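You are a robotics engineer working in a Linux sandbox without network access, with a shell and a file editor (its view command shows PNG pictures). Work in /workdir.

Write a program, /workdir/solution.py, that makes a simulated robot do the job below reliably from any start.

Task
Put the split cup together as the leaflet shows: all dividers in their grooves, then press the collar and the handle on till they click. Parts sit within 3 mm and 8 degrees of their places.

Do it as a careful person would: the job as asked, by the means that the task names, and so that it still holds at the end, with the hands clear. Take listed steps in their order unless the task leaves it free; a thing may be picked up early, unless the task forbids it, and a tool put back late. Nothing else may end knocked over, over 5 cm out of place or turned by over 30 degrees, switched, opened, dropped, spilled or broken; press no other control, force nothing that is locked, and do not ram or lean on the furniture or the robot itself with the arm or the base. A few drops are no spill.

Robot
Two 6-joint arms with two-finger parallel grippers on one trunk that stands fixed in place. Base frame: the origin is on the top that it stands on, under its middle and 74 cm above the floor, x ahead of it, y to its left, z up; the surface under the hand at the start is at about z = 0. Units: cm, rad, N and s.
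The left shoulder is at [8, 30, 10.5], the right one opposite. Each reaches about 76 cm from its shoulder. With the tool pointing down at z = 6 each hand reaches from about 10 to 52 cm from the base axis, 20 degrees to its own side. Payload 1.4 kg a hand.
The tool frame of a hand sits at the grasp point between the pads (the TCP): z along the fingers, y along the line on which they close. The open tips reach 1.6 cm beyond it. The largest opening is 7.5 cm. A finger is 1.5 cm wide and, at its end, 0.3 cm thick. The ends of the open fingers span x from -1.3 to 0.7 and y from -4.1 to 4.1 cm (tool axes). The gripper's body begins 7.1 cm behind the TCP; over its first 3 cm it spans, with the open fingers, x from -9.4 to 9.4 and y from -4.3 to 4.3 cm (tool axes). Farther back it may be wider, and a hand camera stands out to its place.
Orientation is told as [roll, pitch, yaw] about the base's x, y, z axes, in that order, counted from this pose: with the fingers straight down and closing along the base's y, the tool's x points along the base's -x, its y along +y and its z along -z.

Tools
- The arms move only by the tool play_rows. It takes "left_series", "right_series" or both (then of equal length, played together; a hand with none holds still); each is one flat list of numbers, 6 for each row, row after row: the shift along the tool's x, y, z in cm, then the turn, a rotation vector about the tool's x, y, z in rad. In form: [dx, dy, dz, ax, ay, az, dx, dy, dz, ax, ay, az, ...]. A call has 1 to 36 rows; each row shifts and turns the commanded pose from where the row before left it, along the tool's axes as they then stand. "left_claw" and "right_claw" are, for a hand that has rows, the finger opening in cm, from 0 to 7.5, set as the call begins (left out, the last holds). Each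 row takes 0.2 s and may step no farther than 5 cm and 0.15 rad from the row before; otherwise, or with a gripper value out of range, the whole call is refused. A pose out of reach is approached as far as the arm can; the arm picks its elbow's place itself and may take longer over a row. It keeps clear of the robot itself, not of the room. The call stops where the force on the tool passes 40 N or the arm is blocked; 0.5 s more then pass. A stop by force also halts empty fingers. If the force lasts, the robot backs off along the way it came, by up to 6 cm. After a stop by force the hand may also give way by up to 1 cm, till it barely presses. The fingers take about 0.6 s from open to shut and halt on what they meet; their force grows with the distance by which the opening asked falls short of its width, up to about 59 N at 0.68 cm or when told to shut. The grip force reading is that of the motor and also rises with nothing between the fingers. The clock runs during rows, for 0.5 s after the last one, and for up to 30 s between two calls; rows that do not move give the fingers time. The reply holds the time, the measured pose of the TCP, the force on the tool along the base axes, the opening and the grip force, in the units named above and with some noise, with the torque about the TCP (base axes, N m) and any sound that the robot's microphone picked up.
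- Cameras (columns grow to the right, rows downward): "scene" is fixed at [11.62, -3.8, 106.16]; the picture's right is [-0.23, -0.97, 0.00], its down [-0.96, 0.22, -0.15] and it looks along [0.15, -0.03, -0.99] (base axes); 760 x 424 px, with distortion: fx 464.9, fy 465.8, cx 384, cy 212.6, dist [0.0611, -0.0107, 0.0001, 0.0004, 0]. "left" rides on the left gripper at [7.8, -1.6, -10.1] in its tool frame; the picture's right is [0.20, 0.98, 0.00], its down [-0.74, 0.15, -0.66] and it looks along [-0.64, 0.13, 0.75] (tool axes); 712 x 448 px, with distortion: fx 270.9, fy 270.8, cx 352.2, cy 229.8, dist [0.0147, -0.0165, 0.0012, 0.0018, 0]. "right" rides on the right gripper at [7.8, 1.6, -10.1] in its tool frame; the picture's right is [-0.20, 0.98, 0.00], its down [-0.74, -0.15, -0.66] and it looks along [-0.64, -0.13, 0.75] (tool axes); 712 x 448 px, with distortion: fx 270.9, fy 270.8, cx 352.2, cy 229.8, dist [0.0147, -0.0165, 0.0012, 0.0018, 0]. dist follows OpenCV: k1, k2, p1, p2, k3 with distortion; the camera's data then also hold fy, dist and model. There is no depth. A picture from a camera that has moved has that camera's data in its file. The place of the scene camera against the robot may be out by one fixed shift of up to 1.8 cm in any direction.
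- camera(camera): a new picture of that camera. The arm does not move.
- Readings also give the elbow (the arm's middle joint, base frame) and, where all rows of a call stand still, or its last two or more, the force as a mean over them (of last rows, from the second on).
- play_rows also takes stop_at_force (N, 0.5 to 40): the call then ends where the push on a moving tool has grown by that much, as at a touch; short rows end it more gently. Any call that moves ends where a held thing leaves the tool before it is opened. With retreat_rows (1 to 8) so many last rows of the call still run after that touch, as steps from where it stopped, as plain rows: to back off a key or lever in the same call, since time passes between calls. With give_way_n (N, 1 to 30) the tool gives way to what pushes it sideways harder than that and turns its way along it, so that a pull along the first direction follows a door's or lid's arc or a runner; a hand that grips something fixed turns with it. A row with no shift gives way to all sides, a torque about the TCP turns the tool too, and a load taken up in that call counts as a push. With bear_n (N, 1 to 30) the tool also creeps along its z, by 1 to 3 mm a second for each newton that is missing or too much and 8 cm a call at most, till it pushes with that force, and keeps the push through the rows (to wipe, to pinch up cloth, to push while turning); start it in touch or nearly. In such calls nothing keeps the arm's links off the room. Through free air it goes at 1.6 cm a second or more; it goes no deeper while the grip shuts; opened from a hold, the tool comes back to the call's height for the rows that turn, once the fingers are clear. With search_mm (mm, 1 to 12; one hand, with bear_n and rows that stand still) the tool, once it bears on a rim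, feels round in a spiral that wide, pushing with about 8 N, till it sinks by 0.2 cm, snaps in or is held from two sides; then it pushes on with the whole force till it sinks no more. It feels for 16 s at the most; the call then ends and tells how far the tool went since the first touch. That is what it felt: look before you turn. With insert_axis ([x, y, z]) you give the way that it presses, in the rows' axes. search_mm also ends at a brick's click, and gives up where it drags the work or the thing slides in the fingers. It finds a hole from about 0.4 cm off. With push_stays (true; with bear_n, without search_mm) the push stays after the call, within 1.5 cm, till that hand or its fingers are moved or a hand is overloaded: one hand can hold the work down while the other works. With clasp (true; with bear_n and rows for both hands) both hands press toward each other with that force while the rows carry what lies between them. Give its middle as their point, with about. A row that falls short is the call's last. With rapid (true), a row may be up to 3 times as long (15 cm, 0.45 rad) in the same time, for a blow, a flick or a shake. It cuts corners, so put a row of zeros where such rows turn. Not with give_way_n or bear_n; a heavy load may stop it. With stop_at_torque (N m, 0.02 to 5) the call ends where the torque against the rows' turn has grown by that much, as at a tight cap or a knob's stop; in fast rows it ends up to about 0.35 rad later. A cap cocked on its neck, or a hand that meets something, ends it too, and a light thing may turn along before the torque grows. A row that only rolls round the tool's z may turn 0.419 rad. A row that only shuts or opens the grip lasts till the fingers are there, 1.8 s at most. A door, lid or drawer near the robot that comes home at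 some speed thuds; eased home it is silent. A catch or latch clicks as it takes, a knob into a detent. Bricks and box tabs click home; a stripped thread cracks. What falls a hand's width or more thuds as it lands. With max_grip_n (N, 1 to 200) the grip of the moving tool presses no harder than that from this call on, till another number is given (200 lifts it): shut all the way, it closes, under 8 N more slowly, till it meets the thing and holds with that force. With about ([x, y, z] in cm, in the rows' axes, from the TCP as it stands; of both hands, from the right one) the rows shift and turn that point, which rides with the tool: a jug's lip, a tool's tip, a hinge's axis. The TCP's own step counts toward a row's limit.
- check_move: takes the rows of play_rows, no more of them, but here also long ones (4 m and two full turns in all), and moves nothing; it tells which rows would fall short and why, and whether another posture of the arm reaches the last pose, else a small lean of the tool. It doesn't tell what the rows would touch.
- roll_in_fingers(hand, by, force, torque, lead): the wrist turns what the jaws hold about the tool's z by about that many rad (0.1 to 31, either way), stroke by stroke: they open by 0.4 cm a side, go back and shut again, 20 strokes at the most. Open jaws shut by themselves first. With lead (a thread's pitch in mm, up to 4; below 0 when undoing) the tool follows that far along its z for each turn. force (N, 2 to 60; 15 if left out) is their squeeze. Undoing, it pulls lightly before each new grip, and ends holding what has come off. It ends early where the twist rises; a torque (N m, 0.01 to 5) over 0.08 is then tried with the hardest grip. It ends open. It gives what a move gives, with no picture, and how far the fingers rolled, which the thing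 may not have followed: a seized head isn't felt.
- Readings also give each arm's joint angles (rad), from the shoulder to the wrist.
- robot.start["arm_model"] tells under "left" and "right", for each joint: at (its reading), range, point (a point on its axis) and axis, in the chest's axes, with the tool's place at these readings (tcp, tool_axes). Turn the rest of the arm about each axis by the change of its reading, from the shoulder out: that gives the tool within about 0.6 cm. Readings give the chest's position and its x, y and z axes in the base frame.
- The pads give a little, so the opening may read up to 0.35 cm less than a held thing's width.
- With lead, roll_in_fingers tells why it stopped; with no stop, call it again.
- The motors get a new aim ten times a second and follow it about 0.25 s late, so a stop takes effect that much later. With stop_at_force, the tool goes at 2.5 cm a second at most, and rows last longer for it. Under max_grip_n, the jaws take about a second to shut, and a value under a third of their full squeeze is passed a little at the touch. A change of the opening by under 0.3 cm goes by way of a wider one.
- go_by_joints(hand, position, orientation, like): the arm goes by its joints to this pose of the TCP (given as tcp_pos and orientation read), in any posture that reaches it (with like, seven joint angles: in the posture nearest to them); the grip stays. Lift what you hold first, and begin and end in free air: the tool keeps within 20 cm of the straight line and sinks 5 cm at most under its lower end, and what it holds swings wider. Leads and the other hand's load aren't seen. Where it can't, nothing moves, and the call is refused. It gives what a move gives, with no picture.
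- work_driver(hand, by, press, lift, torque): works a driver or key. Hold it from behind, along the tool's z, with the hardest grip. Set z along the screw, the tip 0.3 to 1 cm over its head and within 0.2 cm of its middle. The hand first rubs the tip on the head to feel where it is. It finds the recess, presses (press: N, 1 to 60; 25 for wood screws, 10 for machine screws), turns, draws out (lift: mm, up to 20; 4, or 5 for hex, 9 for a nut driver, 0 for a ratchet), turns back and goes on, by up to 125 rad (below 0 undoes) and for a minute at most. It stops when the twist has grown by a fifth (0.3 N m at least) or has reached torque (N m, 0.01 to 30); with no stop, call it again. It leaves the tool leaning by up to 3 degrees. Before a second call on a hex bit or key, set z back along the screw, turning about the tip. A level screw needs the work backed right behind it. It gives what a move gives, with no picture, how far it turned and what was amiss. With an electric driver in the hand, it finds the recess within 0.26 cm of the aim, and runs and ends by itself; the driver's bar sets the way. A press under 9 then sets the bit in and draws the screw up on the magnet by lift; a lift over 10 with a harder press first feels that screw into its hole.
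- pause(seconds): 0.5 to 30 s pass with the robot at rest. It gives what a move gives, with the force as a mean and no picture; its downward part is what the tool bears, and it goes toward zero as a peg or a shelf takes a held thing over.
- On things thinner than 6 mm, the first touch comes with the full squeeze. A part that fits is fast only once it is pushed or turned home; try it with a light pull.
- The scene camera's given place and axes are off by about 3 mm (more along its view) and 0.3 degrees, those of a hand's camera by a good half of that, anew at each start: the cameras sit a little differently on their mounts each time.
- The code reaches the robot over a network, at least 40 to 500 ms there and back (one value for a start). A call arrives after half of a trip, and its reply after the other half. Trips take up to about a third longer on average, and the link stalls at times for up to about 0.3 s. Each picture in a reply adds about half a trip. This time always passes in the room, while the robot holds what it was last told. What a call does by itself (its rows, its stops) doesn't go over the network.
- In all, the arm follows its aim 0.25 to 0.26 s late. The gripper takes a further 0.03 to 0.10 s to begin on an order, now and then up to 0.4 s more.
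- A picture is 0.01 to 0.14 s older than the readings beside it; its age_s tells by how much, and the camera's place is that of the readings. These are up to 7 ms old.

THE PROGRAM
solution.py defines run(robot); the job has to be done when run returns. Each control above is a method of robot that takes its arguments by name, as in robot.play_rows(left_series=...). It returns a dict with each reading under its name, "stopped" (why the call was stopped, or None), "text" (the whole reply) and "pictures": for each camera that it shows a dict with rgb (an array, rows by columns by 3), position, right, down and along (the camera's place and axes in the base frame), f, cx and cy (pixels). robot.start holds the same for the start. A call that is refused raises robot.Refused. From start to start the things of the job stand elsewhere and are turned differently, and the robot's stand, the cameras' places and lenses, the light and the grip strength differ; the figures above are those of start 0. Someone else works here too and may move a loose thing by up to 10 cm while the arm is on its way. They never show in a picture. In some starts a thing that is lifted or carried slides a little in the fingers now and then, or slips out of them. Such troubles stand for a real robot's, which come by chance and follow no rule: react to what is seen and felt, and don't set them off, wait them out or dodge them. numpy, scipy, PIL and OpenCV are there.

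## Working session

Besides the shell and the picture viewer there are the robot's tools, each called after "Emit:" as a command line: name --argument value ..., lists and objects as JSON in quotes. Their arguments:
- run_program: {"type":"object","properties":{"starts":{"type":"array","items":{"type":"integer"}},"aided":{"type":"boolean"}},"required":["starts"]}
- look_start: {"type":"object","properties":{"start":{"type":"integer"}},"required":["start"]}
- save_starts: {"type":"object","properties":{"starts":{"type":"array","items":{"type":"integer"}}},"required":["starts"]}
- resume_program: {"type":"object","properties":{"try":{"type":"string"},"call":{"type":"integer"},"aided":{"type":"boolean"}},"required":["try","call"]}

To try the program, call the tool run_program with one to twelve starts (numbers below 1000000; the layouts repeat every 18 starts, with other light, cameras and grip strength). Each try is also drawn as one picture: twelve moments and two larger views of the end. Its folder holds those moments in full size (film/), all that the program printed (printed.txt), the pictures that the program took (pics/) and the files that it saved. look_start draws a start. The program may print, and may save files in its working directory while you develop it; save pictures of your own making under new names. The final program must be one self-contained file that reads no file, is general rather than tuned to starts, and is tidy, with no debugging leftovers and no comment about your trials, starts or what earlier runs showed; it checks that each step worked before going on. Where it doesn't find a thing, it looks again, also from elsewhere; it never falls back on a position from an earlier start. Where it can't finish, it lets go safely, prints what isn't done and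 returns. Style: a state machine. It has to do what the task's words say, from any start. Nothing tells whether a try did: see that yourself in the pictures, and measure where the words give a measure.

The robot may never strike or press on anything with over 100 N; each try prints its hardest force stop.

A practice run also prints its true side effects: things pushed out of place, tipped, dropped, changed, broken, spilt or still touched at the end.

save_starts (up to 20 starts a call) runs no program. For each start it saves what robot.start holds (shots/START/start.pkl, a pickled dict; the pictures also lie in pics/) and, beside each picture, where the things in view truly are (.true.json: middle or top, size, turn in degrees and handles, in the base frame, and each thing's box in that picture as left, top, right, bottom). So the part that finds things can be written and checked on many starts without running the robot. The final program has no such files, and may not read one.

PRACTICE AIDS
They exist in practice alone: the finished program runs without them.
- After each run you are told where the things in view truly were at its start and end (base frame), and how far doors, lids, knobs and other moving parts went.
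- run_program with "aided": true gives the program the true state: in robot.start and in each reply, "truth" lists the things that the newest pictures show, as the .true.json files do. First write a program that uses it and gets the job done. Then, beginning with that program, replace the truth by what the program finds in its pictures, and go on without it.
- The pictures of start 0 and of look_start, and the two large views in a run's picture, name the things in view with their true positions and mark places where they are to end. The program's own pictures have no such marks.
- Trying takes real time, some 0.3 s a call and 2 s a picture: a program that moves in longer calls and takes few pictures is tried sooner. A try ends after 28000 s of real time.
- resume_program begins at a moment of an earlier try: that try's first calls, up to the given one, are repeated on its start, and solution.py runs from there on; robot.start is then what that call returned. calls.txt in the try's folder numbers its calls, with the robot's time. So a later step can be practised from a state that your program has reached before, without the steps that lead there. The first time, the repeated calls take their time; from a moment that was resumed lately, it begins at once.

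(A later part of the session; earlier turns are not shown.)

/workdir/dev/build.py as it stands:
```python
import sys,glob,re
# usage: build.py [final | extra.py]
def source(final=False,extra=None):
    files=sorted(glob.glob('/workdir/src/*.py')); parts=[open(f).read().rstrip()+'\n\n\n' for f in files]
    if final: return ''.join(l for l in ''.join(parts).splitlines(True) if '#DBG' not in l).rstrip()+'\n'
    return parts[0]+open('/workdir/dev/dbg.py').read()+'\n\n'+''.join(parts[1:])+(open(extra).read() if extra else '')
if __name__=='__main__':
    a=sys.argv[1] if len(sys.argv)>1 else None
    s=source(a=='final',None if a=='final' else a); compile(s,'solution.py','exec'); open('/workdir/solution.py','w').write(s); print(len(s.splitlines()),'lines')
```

```bash
cat /tmp/o1 /tmp/o2 | cut -c1-160; ps aux | grep ds.py | head
```

```text
20 15 l handle vis 0.65 d 39 merit 0.70 OK  [ 0.  -0.   0.1] 0 5.1s
20 17 l handle vis 0.64 d 43 merit 0.74 OK  [ 0.2  0.  -0.1] 2 4.9s
20 19 s collar vis 0.67 d 85 merit 0.71 OK  [-0.3 -0.1  0. ] 0 7.2s
20 19 s handle vis 0.65 d 83 merit 0.77 OK  [ 0.2 -0.  -0. ] 0 4.7s
20 21 r collar vis 0.67 d 21 merit 0.76 OK  [-0.1 -0.1  0. ] 0 7.6s
20 21 r handle vis 0.38 d 20 merit 0.49 BAD [-11.1   0.   -3.2] 94 4.3s
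20 23 r collar vis 0.64 d 20 merit 0.66 OK  [-0.2 -0.2  0. ] 0 7.8s
20 23 r handle vis 0.17 d 16 merit 0.46 BAD [-7.4 -0.  -6.9] 176 5.5s
20 27 r collar vis 0.64 d 24 merit 0.68 OK  [-0.2 -0.3  0. ] 0 7.3s
20 27 r handle vis 0.65 d 21 merit 0.76 OK  [ 0.2 -0.  -0.2] 0 5.7s
20 29 r collar vis 0.57 d 26 merit 0.57 OK  [-0.3 -0.2  0. ] 1 7.2s
20 29 r handle vis 0.65 d 20 merit 0.58 OK  [ 0.2  0.  -0.1] 1 5.2s
20 32 l handle vis 0.16 d 54 merit 0.41 BAD [ 2.2  1.4 37.1] 138 3.6s
20 35 l handle vis 0.35 d 54 merit 0.42 BAD [ 2.2  1.4 38.2] 138 4.2s
24 15 l collar vis 0.52 d 42 merit 0.57 OK  [-0.  0.  0.] 1 7.0s
24 15 l handle vis 0.45 d 31 merit 0.54 OK  [0. 0. 0.] 1 3.9s
24 17 l collar vis 0.63 d 38 merit 0.66 OK  [ 0.1 -0.2  0. ] 0 7.4s
24 19 s collar vis 0.64 d 123 merit 0.69 OK  [ 0.1 -0.1  0. ] 0 4.5s
24 19 s handle vis 0.00 d 105 merit 0.45 BAD [-22.7   1.4  -3.3] 110 3.2s
24 21 r collar vis 0.57 d 21 merit 0.55 OK  [ 0.  -0.2  0. ] 0 6.0s
24 21 r handle vis 0.65 d 37 merit 0.75 OK  [ 0.3 -0.   0.2] 1 4.2s
24 23 r collar vis 0.62 d 20 merit 0.66 OK  [ 0.1 -0.2  0. ] 0 6.6s
24 23 r handle vis 0.00 d 25 merit 0.38 BAD [27.6 -0.   6.9] 180 3.4s
24 27 r collar vis 0.59 d 22 merit 0.59 OK  [ 0.1 -0.2  0. ] 0 5.4s
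24 27 r handle vis 0.65 d 38 merit 0.80 OK  [ 0.1 -0.  -0. ] 1 3.8s
24 29 r collar vis 0.61 d 21 merit 0.57 OK  [ 0.1 -0.2  0. ] 0 5.5s
24 29 r handle vis 0.00 d 27 merit 0.44 BAD [26.7  1.4  9.6] 123 3.0s
24 31 r collar vis 0.63 d 22 merit 0.65 OK  [ 0.  -0.2  0. ] 1 6.3s
24 31 r handle vis 0.04 d 32 merit 0.44 BAD [24.5 -0.   4.8] 180 3.5s
24 34 l collar vis 0.61 d 24 merit 0.59 OK  [ 0.2 -0.1  0. ] 0 5.2s
24 34 l handle vis 0.00 d 28 merit 0.39 BAD [25.7  1.4 10.4] 141 4.1s
24 37 r handle vis 0.58 d 31 merit 0.67 OK  [ 0.1  0.  -0.1] 1 4.9s
24 39 r handle vis 0.65 d 22 merit 0.83 OK  [ 0.1 -0.  -0.1] 0 5.3s
58 15 l collar vis 0.26 d 36 merit 0.35 OK  [-0.1  0.   0. ] 1 4.3s
58 15 l handle vis 0.40 d 42 merit 0.42 OK  [ 0.2 -0.3 -0.1] 2 2.3s
58 17 l collar vis 0.58 d 42 merit 0.66 OK  [-0.1  0.2  0. ] 0 5.5s
58 17 l handle vis 0.85 d 35 merit 0.67 OK  [ 0.  -0.3 -0. ] 2 2.9s
58 19 s collar vis 0.71 d 108 merit 0.60 OK  [ 0.1 -0.2  0. ] 0 4.8s
58 19 s handle vis 0.83 d 108 merit 0.61 BAD [  8.2 -12.   -4.8] 30 2.0s
58 21 r collar vis 0.63 d 20 merit 0.70 OK  [-0.3 -0.5  0. ] 0 5.8s
58 21 r handle vis 0.00 d 38 merit 0.49 BAD [ 18.1  -0.2 -12.1] 126 3.9s
58 23 r collar vis 0.70 d 21 merit 0.75 OK  [-0.4 -0.4  0. ] 0 5.8s
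58 23 r handle vis 0.75 d 36 merit 0.65 BAD [ 17.6  -3.3 -10.3] 44 3.4s
58 27 r handle vis 0.70 d 20 merit 0.65 OK  [ 0.3 -0.1 -0.2] 1 6.0s
58 29 r handle vis 0.80 d 20 merit 0.53 OK  [ 0.4 -0.1 -0.2] 1 5.7s
58 31 r handle vis 0.79 d 31 merit 0.46 OK  [ 0.3 -0.1 -0.2] 8 3.3s
58 33 r handle vis 0.80 d 20 merit 0.34 BAD [ 5.8  2.1 -3.4] 160 5.2s
58 35 r handle vis 0.74 d 16 merit 0.54 OK  [ 0.5  0.3 -0.3] 1 5.3s
58 37 r handle vis 0.77 d 34 merit 0.39 BAD [ 0.4 -0.1 -0.2] 23 4.4s
58 40 l handle vis 0.86 d 53 merit 0.42 BAD [  4.9 -31.   -2.9] 96 4.6s
52 15 l collar vis 0.00 d 32 merit 0.36 BAD [17.7  5.7  0. ] 32 4.5s
52 17 l collar vis 0.50 d 39 merit 0.54 OK  [0. 0. 0.] 0 5.0s
52 17 l handle vis 0.00 d 23 merit 0.37 BAD [10.7  0.  27.1] 180 3.5s
52 19 s collar vis 0.71 d 108 merit 0.53 OK  [-0.3 -0.3  0. ] 4 4.3s
52 19 s handle vis 0.65 d 102 merit 0.60 OK  [ 0.  -0.   0.3] 2 2.0s
52 21 r collar vis 0.70 d 21 merit 0.73 OK  [-0.1 -0.1  0. ] 0 5.4s
52 21 r handle vis 0.00 d 48 merit 0.46 BAD [ 9.8 -0.  29. ] 168 3.7s
52 23 r collar vis 0.67 d 20 merit 0.53 OK  [-0.2 -0.1 -0. ] 0 5.3s
52 23 r handle vis 0.00 d 38 merit 0.45 BAD [12.8 -0.4 40.6] 117 2.9s
52 27 r handle vis 0.65 d 19 merit 0.74 OK  [-0.1  0.  -0.1] 0 3.5s
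52 29 r handle vis 0.65 d 17 merit 0.56 OK  [0.  0.  0.1] 0 3.6s
52 31 r handle vis 0.65 d 25 merit 0.66 OK  [-0.1  0.   0. ] 1 3.4s
52 35 r handle vis 0.65 d 24 merit 0.64 OK  [-0.1  0.   0. ] 1 5.2s
4 visible 16 found 16 
  true 35 53 53 54 55 57 57 57 59 59 60 65 66 66 66 66 68 69 70 71 73 75 76 
  false 36 29 0 0 0 0 0 0 0 0 0 0 0 0
5 visible 23 found 18 
  true 30 42 46 53 54 54 56 58 60 64 65 66 67 67 70 74 74 75 76 77 80 83 
  false 65 61 49 49 46 46 45 45 44 44 42 42 41 39
29 15 l handle vis 0.55 d 34 merit 0.68 OK  [-0.1  0.  -0.1] 0 4.9s
29 17 l collar vis 0.56 d 37 merit 0.68 OK  [ 0.1 -0.1  0. ] 0 7.0s
29 19 s collar vis 0.67 d 103 merit 0.51 OK  [-0.3 -0.3  0. ] 5 6.4s
29 19 s handle vis 0.65 d 102 merit 0.72 OK  [ 0.   0.  -0.1] 1 4.0s
29 21 r collar vis 0.58 d 20 merit 0.54 OK  [-0.1  0.1  0. ] 0 8.2s
29 21 r handle vis 0.65 d 35 merit 0.78 OK  [-0. -0. -0.] 1 4.6s
29 23 r collar vis 0.62 d 19 merit 0.57 OK  [-0. -0. -0.] 0 7.9s
29 23 r handle vis 0.02 d 29 merit 0.42 BAD [-5.   1.4 15.4] 123 5.1s
29 27 r handle vis 0.65 d 18 merit 0.72 OK  [-0.1  0.  -0.1] 0 5.0s
29 29 r handle vis 0.65 d 18 merit 0.48 OK  [0.2 0.  0. ] 0 6.1s
29 31 r handle vis 0.65 d 18 merit 0.64 OK  [-0.4 -0.   0.2] 0 5.3s
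29 34 l collar vis 0.00 d 23 merit 0.35 BAD [  1.5 -16.7   0. ] 125 6.2s
29 34 l handle vis 0.65 d 18 merit 0.56 OK  [-0.1  0.   0.4] 0 5.2s
29 36 l handle vis 0.65 d 38 merit 0.78 OK  [ 0.  -0.  -0.1] 1 4.6s
29 38 l handle vis 0.65 d 37 merit 0.79 OK  [ 0. -0. -0.] 1 5.2s
35 15 l collar vis 0.40 d 37 merit 0.45 OK  [-0.  0.  0.] 1 5.8s
35 17 l collar vis 0.55 d 44 merit 0.67 OK  [-0.  -0.2  0. ] 0 5.5s
35 17 l handle vis 0.55 d 27 merit 0.63 OK  [ 0.  -0.   0.1] 0 3.2s
35 19 s collar vis 0.76 d 110 merit 0.60 OK  [-0.2  0.  -0. ] 0 5.6s
35 19 s handle vis 0.53 d 104 merit 0.66 BAD [ 3.5  1.4 -4.2] 140 3.0s
35 21 r collar vis 0.63 d 19 merit 0.68 OK  [-0.5 -0.3 -0. ] 0 6.0s
35 23 r collar vis 0.69 d 19 merit 0.69 OK  [-0.5 -0.1  0. ] 0 6.0s
35 23 r handle vis 0.00 d 29 merit 0.41 BAD [-7.2  1.4 11.1] 108 3.7s
35 27 r collar vis 0.68 d 25 merit 0.73 OK  [-0.3 -0.3  0. ] 0 5.4s
35 27 r handle vis 0.13 d 44 merit 0.36 BAD [-21.1   1.4   6.4] 133 1.8s
35 29 r collar vis 0.57 d 20 merit 0.53 OK  [-0.5  0.   0. ] 0 5.4s
35 29 r handle vis 0.00 d 32 merit 0.43 BAD [-17.4   1.4   7.5] 126 4.0s
35 31 r collar vis 0.66 d 23 merit 0.56 OK  [-0.2 -0.   0. ] 0 4.7s
35 31 r handle vis 0.01 d 38 merit 0.42 BAD [-23.7   1.4  13.2] 133 3.7s
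35 34 l collar vis 0.65 d 26 merit 0.75 OK  [0.2 0.2 0. ] 0 5.3s
35 34 l handle vis 0.00 d 34 merit 0.55 BAD [-26.3   1.4   9.8] 101 3.3s
35 37 r handle vis 0.34 d 28 merit 0.44 BAD [1.9 1.4 0.5] 160 4.1s
35 39 r handle vis 0.62 d 21 merit 0.71 OK  [0.1 0.  0.1] 0 4.0s
7 15 l collar vis 0.53 d 38 merit 0.59 OK  [ 0.3 -0.   0. ] 1 4.7s
7 15 l handle vis 0.65 d 35 merit 0.83 OK  [ 0.1 -0.  -0.1] 0 3.8s
7 17 l collar vis 0.65 d 33 merit 0.61 OK  [0.1 0.1 0. ] 1 5.3s
7 17 l handle vis 0.00 d 24 merit 0.36 BAD [-11.8   1.4 -17.8] 152 3.3s
7 20 r handle vis 0.52 d 27 merit 0.68 OK  [ 0.1  0.  -0. ] 0 4.1s
7 23 r handle vis 0.62 d 26 merit 0.77 OK  [ 0.1  0.  -0. ] 0 4.2s
51 15 l collar vis 0.40 d 35 merit 0.48 OK  [-0.1  0.1  0. ] 0 6.6s
51 15 l handle vis 0.60 d 38 merit 0.72 OK  [ 0.   0.  -0.1] 0 5.2s
51 17 l collar vis 0.54 d 41 merit 0.56 OK  [-0.1  0.1  0. ] 1 6.9s
51 17 l handle vis 0.64 d 32 merit 0.71 OK  [ 0.1 -0.  -0.1] 0 4.9s
51 19 s collar vis 0.71 d 101 merit 0.49 OK  [-0.1  0.1  0. ] 0 6.9s
51 19 s handle vis 0.65 d 105 merit 0.69 OK  [-0.  -0.  -0.3] 3 3.7s
51 21 r collar vis 0.62 d 19 merit 0.56 OK  [-0.4  0.3  0. ] 0 7.3s
51 21 r handle vis 0.47 d 33 merit 0.47 OK  [ 0.  -0.  -0.2] 1 4.6s
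51 23 r collar vis 0.63 d 19 merit 0.57 OK  [-0.1  0.3  0. ] 0 7.4s
51 23 r handle vis 0.61 d 35 merit 0.60 OK  [ 0.1  0.  -0.1] 0 4.4s
51 27 r handle vis 0.65 d 18 merit 0.56 OK  [ 0.   0.  -0.2] 1 3.8s
51 29 r handle vis 0.65 d 18 merit 0.46 OK  [ 0.3  0.  -0.7] 0 3.7s
51 32 l handle vis 0.65 d 44 merit 0.83 OK  [ 0.2 -0.  -0.2] 1 2.9s
51 36 l handle vis 0.65 d 43 merit 0.82 OK  [ 0.2  0.  -0.2] 0 2.7s
53 15 l collar vis 0.40 d 36 merit 0.45 OK  [-0.   0.1  0. ] 0 4.2s
53 17 l collar vis 0.55 d 44 merit 0.52 OK  [-0.1 -0.2  0. ] 0 4.6s
53 17 l handle vis 0.57 d 27 merit 0.57 OK  [ 0.  -0.   0.1] 1 5.5s
53 19 s collar vis 0.76 d 110 merit 0.58 OK  [-0.2  0.2 -0. ] 0 6.0s
53 19 s handle vis 0.52 d 105 merit 0.62 BAD [ 3.3  1.4 -3.9] 142 3.0s
53 21 r collar vis 0.62 d 19 merit 0.64 OK  [-0.4 -0.2  0. ] 0 6.3s
53 21 r handle vis 0.00 d 37 merit 0.41 BAD [-20.1  -0.    9.7] 46 3.5s
53 23 r collar vis 0.70 d 19 merit 0.65 OK  [-0.3  0.   0. ] 0 5.5s
53 23 r handle vis 0.00 d 29 merit 0.40 BAD [-7.4  1.4 11. ] 108 3.3s
53 27 r handle vis 0.63 d 19 merit 0.66 OK  [0.1 0.  0.1] 1 3.4s
53 29 r handle vis 0.41 d 19 merit 0.53 BAD [ 3.2  1.4 -3.7] 147 3.4s
53 31 r handle vis 0.53 d 20 merit 0.56 OK  [ 0.1 -0.   0.1] 1 5.1s
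56 15 l handle vis 0.65 d 39 merit 0.60 OK  [ 0.1 -0.   0. ] 1 2.9s
56 17 l handle vis 0.64 d 43 merit 0.59 OK  [ 0.1 -0.  -0.3] 0 2.3s
56 19 s collar vis 0.67 d 122 merit 0.77 OK  [0.2 0.3 0. ] 0 4.0s
56 19 s handle vis 0.65 d 120 merit 0.81 OK  [-0.2 -0.   0.2] 0 2.2s
56 21 r collar vis 0.53 d 20 merit 0.55 OK  [-0.1  0.1  0. ] 0 4.6s
56 21 r handle vis 0.13 d 20 merit 0.49 BAD [-11.1   0.   -3.1] 94 3.3s
56 23 r collar vis 0.60 d 20 merit 0.57 OK  [-0.2 -0.   0. ] 0 7.7s
56 23 r handle vis 0.00 d 16 merit 0.41 BAD [-6.2  1.4 -6.8] 176 5.4s
56 27 r collar vis 0.51 d 23 merit 0.55 OK  [-0.2 -0.2  0. ] 0 6.4s
56 27 r handle vis 0.65 d 19 merit 0.71 OK  [ 0.1  0.  -0.1] 0 5.1s
56 29 r collar vis 0.56 d 26 merit 0.50 OK  [-0.2  0.   0. ] 2 6.9s
56 29 r handle vis 0.65 d 19 merit 0.50 OK  [ 0.1 -0.  -0. ] 0 4.6s
56 32 l handle vis 0.17 d 55 merit 0.37 BAD [ 2.2  1.4 37.8] 136 4.8s
agent     7523  0.0  0.0   4320  2680 ?        S    05:03   0:00 grep ds.py
```

```bash
cd /workdir/dev; sleep 45; cat /tmp/bash_jobs.1000/1894d2d87557/stdout | tail -12; cp -r ../src src_016; python3 build.py; python3 names.py ../solution.py | grep -v "unused local"; cat dbg.py | head -150
```

```text
--
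4 visible 17 found 17 
  true 32 45 45 48 49 50 51 52 53 54 55 55 56 56 56 57 57 57 58 59 60 61 64 65 67 68 68 69 73 75 77 
  false 35 0 0 0 0 0 0 0 0 0 0 0 0 0
5 visible 25 found 25 
  true 46 47 48 50 56 56 56 57 59 60 60 63 64 66 68 68 69 71 71 71 72 72 72 77 78 78 79 81 82 83 83 
  false 66 62 55 53 49 44 43 42 42 41 41 41 40 37
58 19 s handle vis 0.83 d 108 merit 0.61 BAD [  8.2 -12.   -4.8] 30 2.0s
58 23 r handle vis 0.75 d 36 merit 0.65 BAD [ 17.6  -3.3 -10.3] 44 3.4s
58 33 r handle vis 0.80 d 20 merit 0.34 BAD [ 5.8  2.1 -3.4] 160 5.2s
58 37 r handle vis 0.77 d 34 merit 0.39 BAD [ 0.4 -0.1 -0.2] 23 4.4s
58 40 l handle vis 0.86 d 53 merit 0.42 BAD [  4.9 -31.   -2.9] 96 4.6s
2192 lines
undefined PATCH run
unused globals ['HOLDER', '_', 'run', 'tool_axes']
unused methods []
unused attrs {'last', 'truth'}
# dev-only helpers
import pickle, time, os
np.set_printoptions(precision=2, suppress=True, linewidth=190)
class _D: drops=[]; job=None; n=0; t=0; views=0; verbose=False; cpu=time.process_time(); save=True
def DBG(*a):
    if _D.verbose: print(f'[{_D.n} {_D.t:.0f}s]', *a)
    else:
        with open('log.txt','a') as f: print(f'[{_D.n} {_D.t:.0f}s]', *a, file=f)
class DBG_Robot:
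    def __init__(s, r):
        s.r=r; s.start=r.start; s.Refused=r.Refused; s.log=[]
    def __getattr__(s, name):
        f=getattr(s.r,name)
        def call(**k):
            if name=='play_rows' and _D.drops and (out:=DBG_drop(s,k)): return out
            out=f(**k); _D.n+=1; _D.t=out.get('time',_D.t)
            rec=dict(out)
            if out.get('pictures'): rec['pictures']={c:{a:b for a,b in p.items() if a!='rgb'} for c,p in out['pictures'].items()}
            if out.get('pictures'):
                for c,p in out['pictures'].items(): rec['pictures'][c]['png']=cv2.imencode('.png',p['rgb'],[cv2.IMWRITE_PNG_COMPRESSION,1])[1]
            s.log.append((name,k,rec)); _D.last=out
            if out.get('truth') is not None: _D.truth=out['truth']
            return out
        return call
    def dump(s):
        if _D.save: pickle.dump((dict(s.start,pictures={c:dict({a:b for a,b in p.items() if a!='rgb'},png=cv2.imencode('.png',p['rgb'])[1]) for c,p in (s.start.get('pictures') or {}).items()}),s.log),open('calls.pkl','wb'))
def DBG_reply(arm):
    r=arm.reply; t=r['text']
    odd=[l for l in t.split('\n') if not any(l.startswith(k) for k in ('time','left_','right_','chest'))and l.strip() and 'joints allow' not in l]
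    if r['stopped'] or odd: DBG('!!',arm.name,r['stopped'],odd)
def DBG_overlay(view,members,T,others,label,prior=None,size=300):
    pts=[np.c_[px,np.array(view.measure(s.shade,px,ac,2)).T] for s,_,i,px,ac in view.group_edges(members,T,others)]
    if not pts: return
    pts=np.vstack(pts); lo,hi=pts[:,:2].min(0),pts[:,:2].max(0); c=((lo+hi)/2).astype(int); h=int(min(350,max(hi-lo)/2+14))
    im=cv2.copyMakeBorder(view.rgb[:,:,::-1],400,400,400,400,0)[c[1]+400-h:c[1]+400+h,c[0]+400-h:c[0]+400+h]; z=size/(2*h)
    im=cv2.resize(im,(size,size),interpolation=cv2.INTER_CUBIC); im=np.clip(255*(im/255.)**0.75*1.1,0,255).astype(np.uint8)
    for x,y,off,st in pts: cv2.circle(im,(int((x-c[0]+h+.5)*z),int((y-c[1]+h+.5)*z)),1 if z>1.8 else 0,(0,255,0) if st>0.02 and abs(off)<0.9 else (0,0,255),-1)
    if view.size[0]==712: im=im[::-1,::-1].copy()
    cv2.putText(im,label,(2,12),0,0.42,(0,255,255)); os.makedirs('fits',exist_ok=True); _D.views+=1
    cv2.imwrite(f'fits/{_D.n:04d}_{_D.views:04d}.jpg',im,[cv2.IMWRITE_JPEG_QUALITY,92])
def DBG_fit(*a): _D.cur.append(a)
def _DBG_fit(cell,eye,view,thing,guess,fit,need,note):
    d=twist_between(guess.pose,fit.pose)
    if fit.count==0: return
    DBG(f'   {eye.name[0]}:{thing.name:20s} merit {fit.merit:.2f} n {fit.count} mis {fit.misfit:.0f}',d[:3],np.degrees(d[3:]).round(1),note,'' if fit.merit>=need else 'REJ')
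    DBG_overlay(view,cell._members(thing),fit.pose,cell._in_the_way(eye,thing),f'{_D.n} {eye.name[0]} {thing.name} {fit.merit:.2f}')
def DBG_search(cell,eye,view,thing,finds):
    best=(finds[0].merit,finds[0].pose) if finds else (0,None)
    if len(finds)>1: DBG('   also',[(round(f.merit,2),f.place.round(1)) for f in finds[1:3]])
    DBG(f'   search {eye.name}:{thing.name} {best[0]:.2f}',None if best[1] is None else (apply(best[1],thing.kind.solid.middle),round(np.degrees(yaw_of(best[1]))),best[1][2,:3]))
    if best[1] is not None: DBG_overlay(view,cell._members(thing),inv(eye.camera().pose)@best[1],(),f'{_D.n} S {eye.name[0]} {thing.name} {best[0]:.2f}')

def DBG_truth(name):
    return [(x['centre'],x.get('yaw'),x.get('tilt')) for x in getattr(_D,'truth',[]) if name in x['name']]
def DBG_arm(arm,*a):
    r=arm.reply
    DBG(*a,arm.name,'lag',arm.lag,'F',r.get(arm.name+'_mean force',r[arm.name+'_wrist_force']),'open',arm.opening,'grip',r[arm.name+'_grip_force'])
def DBG_plan(p):
    if p is None: return DBG('no plan')
    def g(h):
        T=h.place@h.grip.tool; return f"{h.arm.name} w{h.grip.width} at{h.grip.tool[:3,3].round(1)} z{T[:3,2].round(1)} x{T[:3,0].round(1)} room{h.arm.room(T):.2f} c{h.cost:.1f}"
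    DBG('PLAN',g(p.pick),'| seat',p.seat and g(p.seat),'| meet',None if p.meeting is None else p.meeting[:3,3].round(),'| spot',None if p.spot is None else p.spot[:3,3].round())
def DBG_miss(job,label,h):
    m=job._miss(h); c=job.cell; g=c.cup.guess().inverse()@job.part.guess(); s=np.sqrt(np.diag(c.belief.spread_of(g)))
    DBG(label,f'h={h:.2f}',m[:3],np.degrees(m[3:]).round(1),'sd',s[:3],np.degrees(s[3:]).round(1),'inhand',(lambda t:np.r_[t[:3],np.degrees(t[3:])].round(2))(twist_between(HERE,job.part.local@job.arm.grip.tool)) if job.arm and job.arm.load else '')
import io,base64,zlib
def _registry(robot):
    reg={'robot':robot}
    for k,v in list(globals().items()):
        if isinstance(v,type) and k[0]!='_' and v.__module__==Solid.__module__: reg[k]=v
        if isinstance(v,Solid): reg[k]=v
        if isinstance(v,Kind):
            reg[k]=v; reg[k+'.solid']=v.solid
            for l in ('seating','carrying','pressing'):
                for i,g in enumerate(getattr(v,l)): reg[f'{k}.{l}.{i}']=g
    return reg
def DBG_drop(r,k):
    job,state=_D.job; part,st,least,share=_D.drops[0]
    if job.part is None or job.part.name!=part or state!=st or not job.arm or not job.arm.load: return
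    key=job.arm.name+'_series'; rows=np.reshape(k.get(key,[]),(-1,6))
    if len(rows)<least: return
    rest,_D.drops=_D.drops[1:],[]
    r.play_rows(**{key:rows[:max(1,int(share*len(rows)))].ravel().tolist()})
    r.play_rows(**{key:[0]*24,job.arm.name+'_claw':min(7.5,job.arm.opening+2.5)})
    out=r.play_rows(**{key:[0]*24,job.arm.name+'_claw':0}); _D.drops=rest
    DBG('INJECTED DROP',part,st,out['text'].splitlines()[-1][:80])
    return dict(out,stopped='test drop')
def DBG_snap(job,state):
    _D.job=job,state.__name__
    if not _D.save: return
    ids={id(v):k for k,v in _registry(job.robot).items()}
    class P(pickle.Pickler):
        def persistent_id(s,o): return ids.get(id(o))
    os.makedirs('snaps',exist_ok=True)
    try:
        with open(f'snaps/{_D.n:04d}_{state.__name__}.pkl','wb') as f: P(f).dump((job.__dict__,state.__name__,_D.n))
    except Exception as e: DBG('snap failed',e)
def DBG_restore(robot,data):
    reg=_registry(robot)
    class U(pickle.Unpickler):
        def persistent_load(s,k): return reg[k]
    d,state,_D.n=U(io.BytesIO(data)).load()
    job=Job.__new__(Job); job.__dict__.update(d); return job,getattr(job,state)
def DBG_hold(): _D.cur=[]
def DBG_release(best,rank,score):
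    if best: _D.keep=(_D.cur,rank,score)
    _D.cur=None
def DBG_flush():
    cur,rank,score=_D.keep
    for a in cur: _DBG_fit(*a,f'rank{rank} {score:.2f}' if rank else '')
SNAP=None
```

Emit:
run_program --starts '[55,58,59,60,61,62,63,64,65,66]'

```text
start 55: the program ran to its end; ended at 629 s after 326 calls; force stops 0; side effects: none; picture: runs/016_start55/film.png
truly, at the start (base frame, cm): tall divider middle [26.5, 6.0, 7.2], turned -90.0 degrees; tall divider middle [33.5, 18.0, 7.2], turned -90.0 degrees; short divider middle [26.5, 18.0, 6.3], turned -90.0 degrees; short divider middle [33.5, 6.0, 6.3], turned -90.0 degrees; spout collar middle [29.8, -24.7, 2.7], turned 135.0 degrees; cup handle middle [42.7, 9.4, 2.6], turned -104.0 degrees; split cup middle [29.5, -9.1, 5.3], turned -90.0 degrees; divider board middle [35.5, -8.0, 3.4], turned -90.0 degrees; folded teal painting shirt middle [38.0, 56.5, 3.1], turned -89.0 degrees; folded teal painting shirt middle [39.0, 56.9, 1.0], turned -91.0 degrees; split cup leaflet middle [63.0, -8.0, 13.3], turned -90.0 degrees; red long-sleeved shirt middle [11.2, 57.4, 2.5]
truly, at the end (base frame, cm): tall divider middle [30.3, -8.0, 7.6], turned -90.0 degrees; tall divider middle [28.6, -8.0, 7.6], turned -90.0 degrees; short divider middle [27.0, -8.0, 6.7], turned -90.0 degrees; short divider middle [32.0, -8.0, 6.7], turned -90.0 degrees; spout collar middle [29.5, -6.6, 8.7], turned -90.0 degrees; cup handle middle [29.4, -15.4, 5.4], turned -90.0 degrees; folded teal painting shirt middle [38.0, 56.5, 3.1], turned -89.0 degrees; folded teal painting shirt middle [39.0, 56.9, 1.0], turned -91.0 degrees; split cup middle [29.5, -9.1, 5.3], turned -90.0 degrees; divider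 board middle [35.5, -8.0, 3.4], turned -90.0 degrees; red long-sleeved shirt middle [11.2, 57.4, 2.5]
pick: the collar is no longer where it was
The cup is put together.

start 58: the program ran to its end; ended at 741 s after 337 calls; force stops 0; side effects: none; picture: runs/016_start58/film.png
truly, at the start (base frame, cm): tall divider middle [26.5, 6.0, 7.2], turned -90.0 degrees; tall divider middle [33.5, 18.0, 7.2], turned -90.0 degrees; short divider middle [26.5, 18.0, 6.3], turned -90.0 degrees; short divider middle [33.5, 6.0, 6.3], turned -90.0 degrees; spout collar middle [22.5, -29.3, 2.7], turned -14.0 degrees; cup handle middle [44.3, -22.0, 3.6], turned -154.0 degrees; split cup middle [29.5, -9.1, 5.3], turned -90.0 degrees; divider board middle [35.5, -8.0, 3.4], turned -90.0 degrees; folded teal painting shirt middle [38.0, 56.5, 3.1], turned -89.0 degrees; folded teal painting shirt middle [39.0, 56.9, 1.0], turned -91.0 degrees; split cup leaflet middle [63.0, -8.0, 13.3], turned -90.0 degrees
truly, at the end (base frame, cm): tall divider middle [30.4, -8.0, 7.6], turned -90.0 degrees; tall divider middle [28.7, -8.1, 7.6], turned -90.0 degrees; short divider middle [27.0, -8.1, 6.7], turned -90.0 degrees; short divider middle [32.1, -8.1, 6.7], turned -90.0 degrees; spout collar middle [29.5, -6.7, 8.7], turned -90.0 degrees; cup handle middle [29.5, -15.4, 5.4], turned -90.0 degrees; split cup middle [29.5, -9.1, 5.3], turned -90.0 degrees; divider board middle [35.5, -8.0, 3.4], turned -90.0 degrees; split cup leaflet middle [63.0, -8.0, 13.3], turned -90.0 degrees
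The cup is put together.

start 59: the program ran to its end; ended at 653 s after 305 calls; force stops 0; side effects: none; picture: runs/016_start59/film.png
truly, at the start (base frame, cm): tall divider middle [26.5, 6.0, 7.2], turned -90.0 degrees; tall divider middle [33.5, 18.0, 7.2], turned -90.0 degrees; short divider middle [26.5, 18.0, 6.3], turned -90.0 degrees; short divider middle [33.5, 6.0, 6.3], turned -90.0 degrees; spout collar middle [22.2, -24.6, 2.7], turned -21.0 degrees; cup handle middle [36.7, -34.0, 2.6], turned -91.0 degrees; split cup middle [29.5, -9.1, 5.3], turned -90.0 degrees; divider board middle [35.5, -8.0, 3.4], turned -90.0 degrees; folded teal painting shirt middle [38.0, 56.5, 3.1], turned -89.0 degrees; folded teal painting shirt middle [39.0, 56.9, 1.0], turned -91.0 degrees; split cup leaflet middle [63.0, -8.0, 13.3], turned -90.0 degrees
truly, at the end (base frame, cm): tall divider middle [30.3, -8.0, 7.6], turned -90.0 degrees; tall divider middle [28.6, -8.0, 7.6], turned -90.0 degrees; short divider middle [27.0, -8.0, 6.7], turned -90.0 degrees; short divider middle [32.0, -8.1, 6.7], turned -90.0 degrees; spout collar middle [29.4, -6.7, 8.7], turned -89.0 degrees; cup handle middle [29.5, -15.4, 5.4], turned -90.0 degrees; folded teal painting shirt middle [38.0, 56.5, 3.1], turned -89.0 degrees; split cup middle [29.4, -9.1, 5.3], turned -90.0 degrees; divider board middle [35.5, -8.0, 3.4], turned -90.0 degrees
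The cup is put together.

start 60: the program ran to its end; ended at 807 s after 372 calls; force stops 0; side effects: none; picture: runs/016_start60/film.png
truly, at the start (base frame, cm): tall divider middle [26.5, 1.0, 7.2], turned -90.0 degrees; tall divider middle [33.5, 13.0, 7.2], turned -90.0 degrees; short divider middle [26.5, 13.0, 6.3], turned -90.0 degrees; short divider middle [33.5, 1.0, 6.3], turned -90.0 degrees; spout collar middle [40.2, -31.6, 2.7], turned 29.0 degrees; cup handle middle [40.6, -6.9, 2.6], turned -65.0 degrees; split cup middle [29.5, -14.1, 5.3], turned -90.0 degrees; divider board middle [35.5, -13.0, 3.4], turned -90.0 degrees; folded teal painting shirt middle [38.0, 51.5, 3.1], turned -89.0 degrees; folded teal painting shirt middle [39.0, 51.9, 1.0], turned -91.0 degrees; split cup leaflet middle [63.2, -16.6, 13.3], turned -90.0 degrees; red long-sleeved shirt middle [11.2, 52.4, 2.5]
truly, at the end (base frame, cm): tall divider middle [30.4, -13.0, 7.6], turned -90.0 degrees; tall divider middle [28.6, -13.0, 7.6], turned -90.0 degrees; short divider middle [27.0, -13.0, 6.7], turned -90.0 degrees; short divider middle [32.0, -13.0, 6.7], turned -90.0 degrees; spout collar middle [29.5, -11.6, 8.7], turned -90.0 degrees; cup handle middle [29.5, -20.4, 5.4], turned -90.0 degrees; folded teal painting shirt middle [38.0, 51.5, 3.1], turned -89.0 degrees; folded teal painting shirt middle [39.0, 51.9, 1.0], turned -91.0 degrees; split cup middle [29.5, -14.0, 5.3], turned -90.0 degrees; divider board middle [35.5, -13.0, 3.4], turned -90.0 degrees; red long-sleeved shirt middle [11.2, 52.4, 2.5]; split cup leaflet middle [63.2, -16.6, 13.3], turned -90.0 degrees
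pick: the handle is no longer where it was
The cup is put together.

start 61: the program ran to its end; ended at 623 s after 323 calls; force stops 0; side effects: none; picture: runs/016_start61/film.png
truly, at the start (base frame, cm): tall divider middle [26.5, 6.0, 7.2], turned -90.0 degrees; tall divider middle [33.5, 18.0, 7.2], turned -90.0 degrees; short divider middle [26.5, 18.0, 6.3], turned -90.0 degrees; short divider middle [33.5, 6.0, 6.3], turned -90.0 degrees; spout collar middle [45.2, -17.9, 2.7], turned -177.0 degrees; cup handle middle [41.1, 1.8, 2.6], turned 145.0 degrees; split cup middle [29.5, -9.1, 5.3], turned -90.0 degrees; divider board middle [35.5, -8.0, 3.4], turned -90.0 degrees; folded teal painting shirt middle [38.0, 56.5, 3.1], turned -89.0 degrees; folded teal painting shirt middle [39.0, 56.9, 1.0], turned -91.0 degrees; split cup leaflet middle [63.2, -9.7, 13.3], turned -90.0 degrees
truly, at the end (base frame, cm): tall divider middle [30.3, -8.0, 7.6], turned -90.0 degrees; tall divider middle [28.6, -8.0, 7.6], turned -90.0 degrees; short divider middle [27.0, -8.0, 6.7], turned -90.0 degrees; short divider middle [32.0, -8.0, 6.7], turned -90.0 degrees; spout collar middle [29.5, -6.6, 8.7], turned -90.0 degrees; cup handle middle [29.4, -15.4, 5.4], turned -90.0 degrees; folded teal painting shirt middle [38.0, 56.5, 3.1], turned -89.0 degrees; split cup middle [29.5, -9.0, 5.3], turned -90.0 degrees; divider board middle [35.5, -8.0, 3.4], turned -90.0 degrees; split cup leaflet middle [63.2, -9.7, 13.3], turned -90.0 degrees
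The cup is put together.

start 62: the program ran to its end; ended at 900 s after 354 calls; force stops 0; side effects: none; picture: runs/016_start62/film.png
truly, at the start (base frame, cm): tall divider middle [26.5, 6.0, 7.2], turned -90.0 degrees; tall divider middle [33.5, 18.0, 7.2], turned -90.0 degrees; short divider middle [26.5, 18.0, 6.3], turned -90.0 degrees; short divider middle [33.5, 6.0, 6.3], turned -90.0 degrees; spout collar middle [44.1, -14.0, 2.7], turned 17.0 degrees; cup handle middle [28.1, -26.8, 2.6], turned 144.0 degrees; split cup middle [29.5, -9.1, 5.3], turned -90.0 degrees; divider board middle [35.5, -8.0, 3.4], turned -90.0 degrees; folded teal painting shirt middle [38.0, 56.5, 3.1], turned -89.0 degrees; folded teal painting shirt middle [39.0, 56.9, 1.0], turned -91.0 degrees; split cup leaflet middle [63.0, -8.0, 13.3], turned -90.0 degrees; red long-sleeved shirt middle [11.2, 57.4, 2.5]
truly, at the end (base frame, cm): tall divider middle [30.4, -8.0, 7.6], turned -90.0 degrees; tall divider middle [28.6, -8.1, 7.6], turned -90.0 degrees; short divider middle [27.0, -8.1, 6.7], turned -90.0 degrees; short divider middle [32.0, -8.1, 6.7], turned -90.0 degrees; spout collar middle [29.5, -6.7, 8.7], turned -90.0 degrees; cup handle middle [29.5, -15.5, 5.4], turned -90.0 degrees; folded teal painting shirt middle [38.0, 56.5, 3.1], turned -89.0 degrees; folded teal painting shirt middle [39.0, 56.9, 1.0], turned -91.0 degrees; split cup middle [29.5, -9.1, 5.3], turned -90.0 degrees; divider board middle [35.5, -8.0, 3.4], turned -90.0 degrees; red long-sleeved shirt middle [11.2, 57.4, 2.5]
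The cup is put together.

start 63: the program ran to its end; ended at 766 s after 316 calls; force stops 0; side effects: none; picture: runs/016_start63/film.png
truly, at the start (base frame, cm): tall divider middle [26.5, 16.0, 7.2], turned -90.0 degrees; tall divider middle [33.5, 28.0, 7.2], turned -90.0 degrees; short divider middle [26.5, 28.0, 6.3], turned -90.0 degrees; short divider middle [33.5, 16.0, 6.3], turned -90.0 degrees; spout collar middle [24.5, -22.7, 2.7], turned 86.0 degrees; cup handle middle [23.5, 10.6, 2.6], turned -97.0 degrees; divider board middle [35.5, 2.0, 3.4], turned -90.0 degrees; split cup middle [29.5, 0.9, 5.3], turned -90.0 degrees; split cup leaflet middle [63.0, 2.0, 13.3], turned -90.0 degrees; folded teal painting shirt middle [38.0, 66.5, 3.1], turned -89.0 degrees; folded teal painting shirt middle [39.0, 66.9, 1.0], turned -91.0 degrees
truly, at the end (base frame, cm): tall divider middle [30.3, 1.9, 7.6], turned -90.0 degrees; tall divider middle [28.6, 1.9, 7.6], turned -90.0 degrees; short divider middle [26.9, 1.9, 6.7], turned -90.0 degrees; short divider middle [32.0, 1.9, 6.7], turned -90.0 degrees; spout collar middle [29.5, 3.3, 8.7], turned -90.0 degrees; cup handle middle [29.5, -5.4, 5.4], turned -90.0 degrees; folded teal painting shirt middle [38.0, 66.5, 3.1], turned -89.0 degrees; split cup middle [29.5, 0.9, 5.3], turned -90.0 degrees; folded teal painting shirt middle [39.0, 66.9, 1.0], turned -91.0 degrees; divider board middle [35.5, 2.0, 3.4], turned -90.0 degrees
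set_down: the right arm found no free way
set_down: the right arm found no free way
set_down: the right arm found no free way
The cup is put together.

start 64: the program ran to its end; ended at 621 s after 261 calls; force stops 0; side effects: none; picture: runs/016_start64/film.png
truly, at the start (base frame, cm): tall divider middle [26.5, 16.0, 7.2], turned -90.0 degrees; tall divider middle [33.5, 28.0, 7.2], turned -90.0 degrees; short divider middle [26.5, 28.0, 6.3], turned -90.0 degrees; short divider middle [33.5, 16.0, 6.3], turned -90.0 degrees; spout collar middle [38.7, -17.4, 2.7], turned 108.0 degrees; cup handle middle [47.9, 6.9, 2.6], turned 163.0 degrees; divider board middle [35.5, 2.0, 3.4], turned -90.0 degrees; split cup middle [29.5, 0.9, 5.3], turned -90.0 degrees; split cup leaflet middle [63.1, 1.8, 13.3], turned -90.0 degrees; folded teal painting shirt middle [38.0, 66.5, 3.1], turned -89.0 degrees; folded teal painting shirt middle [39.0, 66.9, 1.0], turned -91.0 degrees
truly, at the end (base frame, cm): tall divider middle [30.4, 1.9, 7.6], turned -90.0 degrees; tall divider middle [28.6, 1.9, 7.6], turned -90.0 degrees; short divider middle [27.0, 1.9, 6.7], turned -90.0 degrees; short divider middle [32.1, 1.9, 6.7], turned -90.0 degrees; spout collar middle [29.5, 3.3, 8.7], turned -90.0 degrees; cup handle middle [29.5, -5.4, 5.4], turned -90.0 degrees; folded teal painting shirt middle [38.0, 66.5, 3.1], turned -89.0 degrees; split cup middle [29.5, 0.9, 5.3], turned -90.0 degrees; folded teal painting shirt middle [39.0, 66.9, 1.0], turned -91.0 degrees; divider board middle [35.5, 2.0, 3.4], turned -90.0 degrees
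The cup is put together.

start 65: the program ran to its end; ended at 717 s after 319 calls; force stops 0; side effects: none; picture: runs/016_start65/film.png
truly, at the start (base frame, cm): tall divider middle [26.5, 11.0, 7.2], turned -90.0 degrees; tall divider middle [33.5, 23.0, 7.2], turned -90.0 degrees; short divider middle [26.5, 23.0, 6.3], turned -90.0 degrees; short divider middle [33.5, 11.0, 6.3], turned -90.0 degrees; spout collar middle [33.7, -21.4, 2.7], turned 124.0 degrees; cup handle middle [45.6, -2.5, 2.6], turned -15.0 degrees; split cup middle [29.5, -4.0, 5.3], turned -90.0 degrees; divider board middle [35.5, -3.0, 3.4], turned -90.0 degrees; folded teal painting shirt middle [38.0, 61.5, 3.1], turned -89.0 degrees; folded teal painting shirt middle [39.0, 61.9, 1.0], turned -91.0 degrees; split cup leaflet middle [63.0, -3.0, 13.3], turned -90.0 degrees; red long-sleeved shirt middle [11.2, 62.4, 2.5]
truly, at the end (base frame, cm): tall divider middle [30.3, -3.1, 7.6], turned -90.0 degrees; tall divider middle [28.6, -3.1, 7.6], turned -90.0 degrees; short divider middle [27.0, -3.1, 6.7], turned -90.0 degrees; short divider middle [32.0, -3.0, 6.7], turned -90.0 degrees; spout collar middle [29.5, -1.7, 8.7], turned -90.0 degrees; cup handle middle [29.5, -10.4, 5.4], turned -90.0 degrees; folded teal painting shirt middle [38.0, 61.5, 3.1], turned -89.0 degrees; split cup middle [29.5, -4.1, 5.3], turned -90.0 degrees; divider board middle [35.5, -3.0, 3.4], turned -90.0 degrees; red long-sleeved shirt middle [11.2, 62.4, 2.5]
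pick: the handle is no longer where it was
The cup is put together.

start 66: the program ran to its end; ended at 1124 s after 353 calls; force stops 0; side effects: none; picture: runs/016_start66/film.png
truly, at the start (base frame, cm): tall divider middle [26.5, 16.0, 7.2], turned -90.0 degrees; tall divider middle [33.5, 28.0, 7.2], turned -90.0 degrees; short divider middle [26.5, 28.0, 6.3], turned -90.0 degrees; short divider middle [33.5, 16.0, 6.3], turned -90.0 degrees; spout collar middle [20.9, -21.2, 2.7], turned -33.0 degrees; cup handle middle [45.0, 10.1, 2.6], turned -36.0 degrees; divider board middle [35.5, 2.0, 3.4], turned -90.0 degrees; split cup middle [29.5, 0.9, 5.3], turned -90.0 degrees; split cup leaflet middle [63.0, 2.0, 13.3], turned -90.0 degrees; folded teal painting shirt middle [38.0, 66.5, 3.1], turned -89.0 degrees; folded teal painting shirt middle [39.0, 66.9, 1.0], turned -91.0 degrees
truly, at the end (base frame, cm): tall divider middle [30.3, 2.0, 7.6], turned -90.0 degrees; tall divider middle [28.7, 2.0, 7.6], turned -90.0 degrees; short divider middle [32.1, 2.1, 6.7], turned -90.0 degrees; short divider middle [30.9, 1.6, 10.8], turned -81.0 degrees; spout collar middle [27.7, -24.1, 2.7], turned -31.0 degrees; cup handle middle [45.0, 10.1, 2.6], turned -36.0 degrees; folded teal painting shirt middle [38.0, 66.5, 3.1], turned -89.0 degrees; split cup middle [29.5, 1.0, 5.3], turned -90.0 degrees; folded teal painting shirt middle [39.0, 66.9, 1.0], turned -91.0 degrees; divider board middle [35.5, 2.0, 3.4], turned -90.0 degrees
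bring: the right arm was stopped on its way
check: the first short divider does not sit right
make_plan: no grip takes the first short divider to its seat
check: the first short divider does not sit right
make_plan: no grip takes the first short divider to its seat
find: the first short divider is not to be seen
find: the first short divider is not to be seen
find: the first short divider is not to be seen
find: the first short divider is not to be seen
find: the first short divider is not to be seen
Not done: first short divider, second short divider, collar, handle
```

View /workdir/runs/016_start66/film.png

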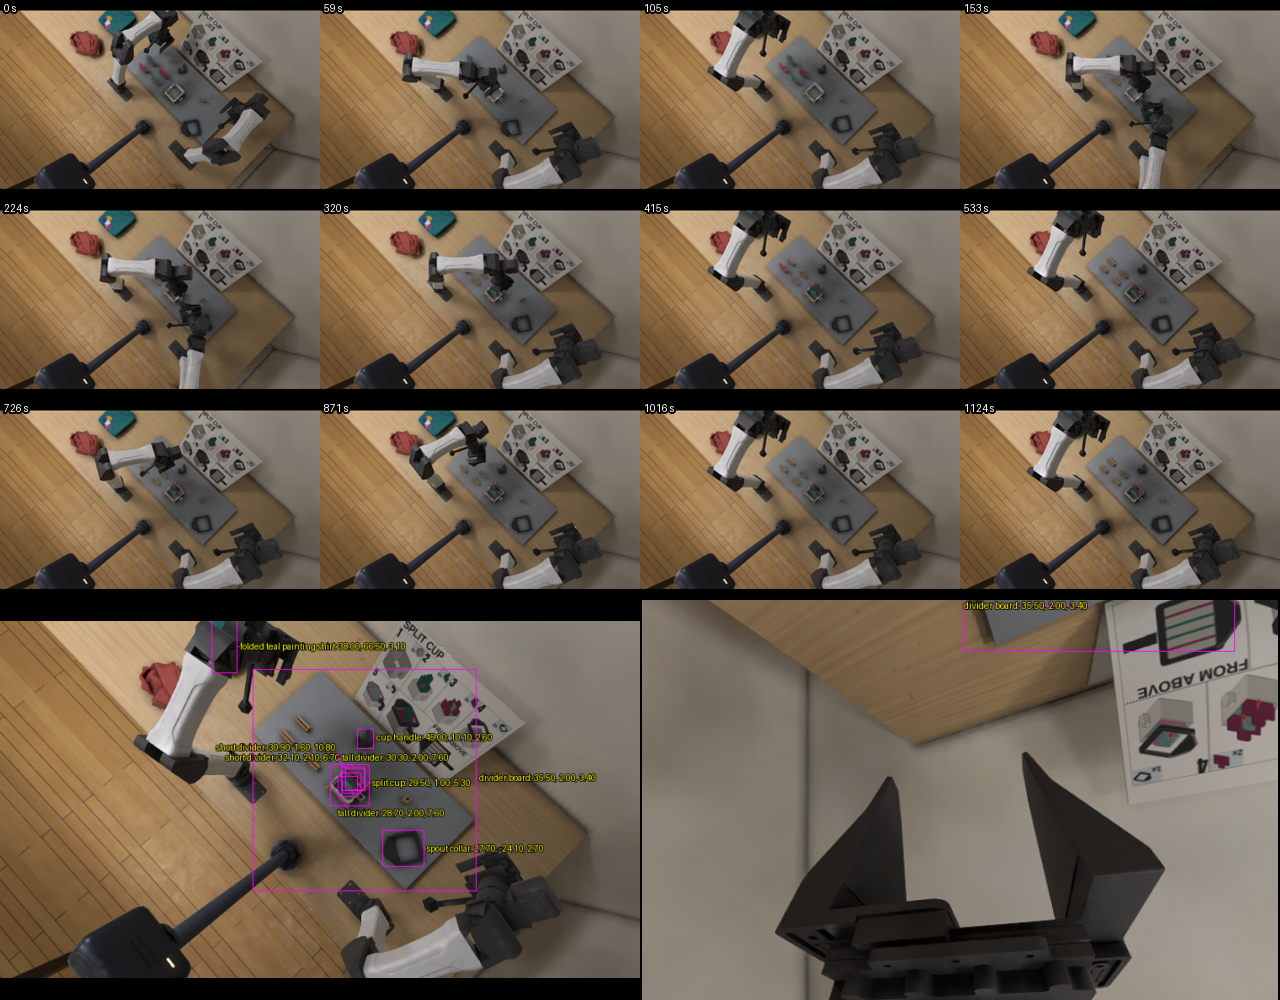

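```bash
cd /workdir/dev; grep -n "STATE\|TROUBLE\|!!" ../runs/016_start66/log.txt | cut -c1-220 | head -70
```

```text
1:[0 0s] STATE survey None
32:[17 65s] STATE choose None
33:[17 65s] STATE find first tall divider
49:[29 121s] STATE make_plan first tall divider
51:[29 121s] STATE pick first tall divider
60:[38 142s] STATE bring first tall divider
72:[46 159s] STATE align first tall divider
83:[55 168s] STATE engage first tall divider
90:[58 171s] STATE lower first tall divider
100:[66 185s] STATE check first tall divider
107:[68 185s] STATE choose first tall divider
108:[68 185s] STATE make_plan second tall divider
110:[68 185s] STATE pick second tall divider
119:[80 210s] STATE bring second tall divider
131:[88 229s] STATE align second tall divider
137:[93 234s] STATE engage second tall divider
144:[96 237s] STATE draw_back second tall divider
149:[99 240s] STATE align second tall divider
165:[113 254s] STATE engage second tall divider
172:[116 257s] STATE draw_back second tall divider
177:[119 260s] STATE align second tall divider
183:[125 266s] STATE engage second tall divider
190:[128 274s] STATE lower second tall divider
200:[137 291s] STATE check second tall divider
207:[139 291s] STATE choose second tall divider
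208:[139 291s] STATE make_plan first short divider
210:[139 291s] STATE pick first short divider
219:[150 314s] STATE bring first short divider
220:[152 323s] !! right stopped in row 1 (left hand): the held thing left the tool; the commanded pose is now the measured one ['stopped in row 1 (left hand): the held thing left the tool; the commanded pose is now the m
221:[152 323s] TROUBLE the right arm was stopped on its way
222:[152 323s] STATE recover first short divider
223:[153 324s] STATE lost first short divider
224:[154 326s] STATE check first short divider
229:[156 326s] TROUBLE the first short divider does not sit right
230:[156 326s] STATE recover first short divider
232:[158 326s] STATE make_plan first short divider
234:[158 326s] TROUBLE no grip takes the first short divider to its seat
235:[158 326s] STATE recover first short divider
237:[160 326s] STATE find first short divider
262:[179 438s] STATE make_plan first short divider
264:[179 438s] STATE pick first short divider
273:[189 464s] STATE bring first short divider
285:[197 481s] STATE align first short divider
291:[202 489s] STATE engage first short divider
298:[205 494s] STATE lower first short divider
308:[214 512s] STATE check first short divider
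315:[216 512s] TROUBLE the first short divider does not sit right
316:[216 512s] STATE recover first short divider
319:[219 517s] STATE make_plan first short divider
321:[219 517s] TROUBLE no grip takes the first short divider to its seat
322:[219 517s] STATE recover first short divider
325:[221 517s] STATE find first short divider
343:[244 625s] TROUBLE the first short divider is not to be seen
344:[244 625s] STATE recover first short divider
345:[246 625s] STATE find first short divider
367:[272 763s] TROUBLE the first short divider is not to be seen
368:[272 763s] STATE recover first short divider
369:[274 763s] STATE find first short divider
391:[300 894s] TROUBLE the first short divider is not to be seen
392:[300 894s] STATE recover first short divider
393:[302 894s] STATE find first short divider
411:[324 1004s] TROUBLE the first short divider is not to be seen
412:[324 1004s] STATE recover first short divider
413:[326 1004s] STATE find first short divider
435:[352 1116s] TROUBLE the first short divider is not to be seen
436:[352 1116s] STATE give_up first short divider
437:[352 1116s] STATE finish first short divider
438:[353 1124s] STATE report first short divider
```

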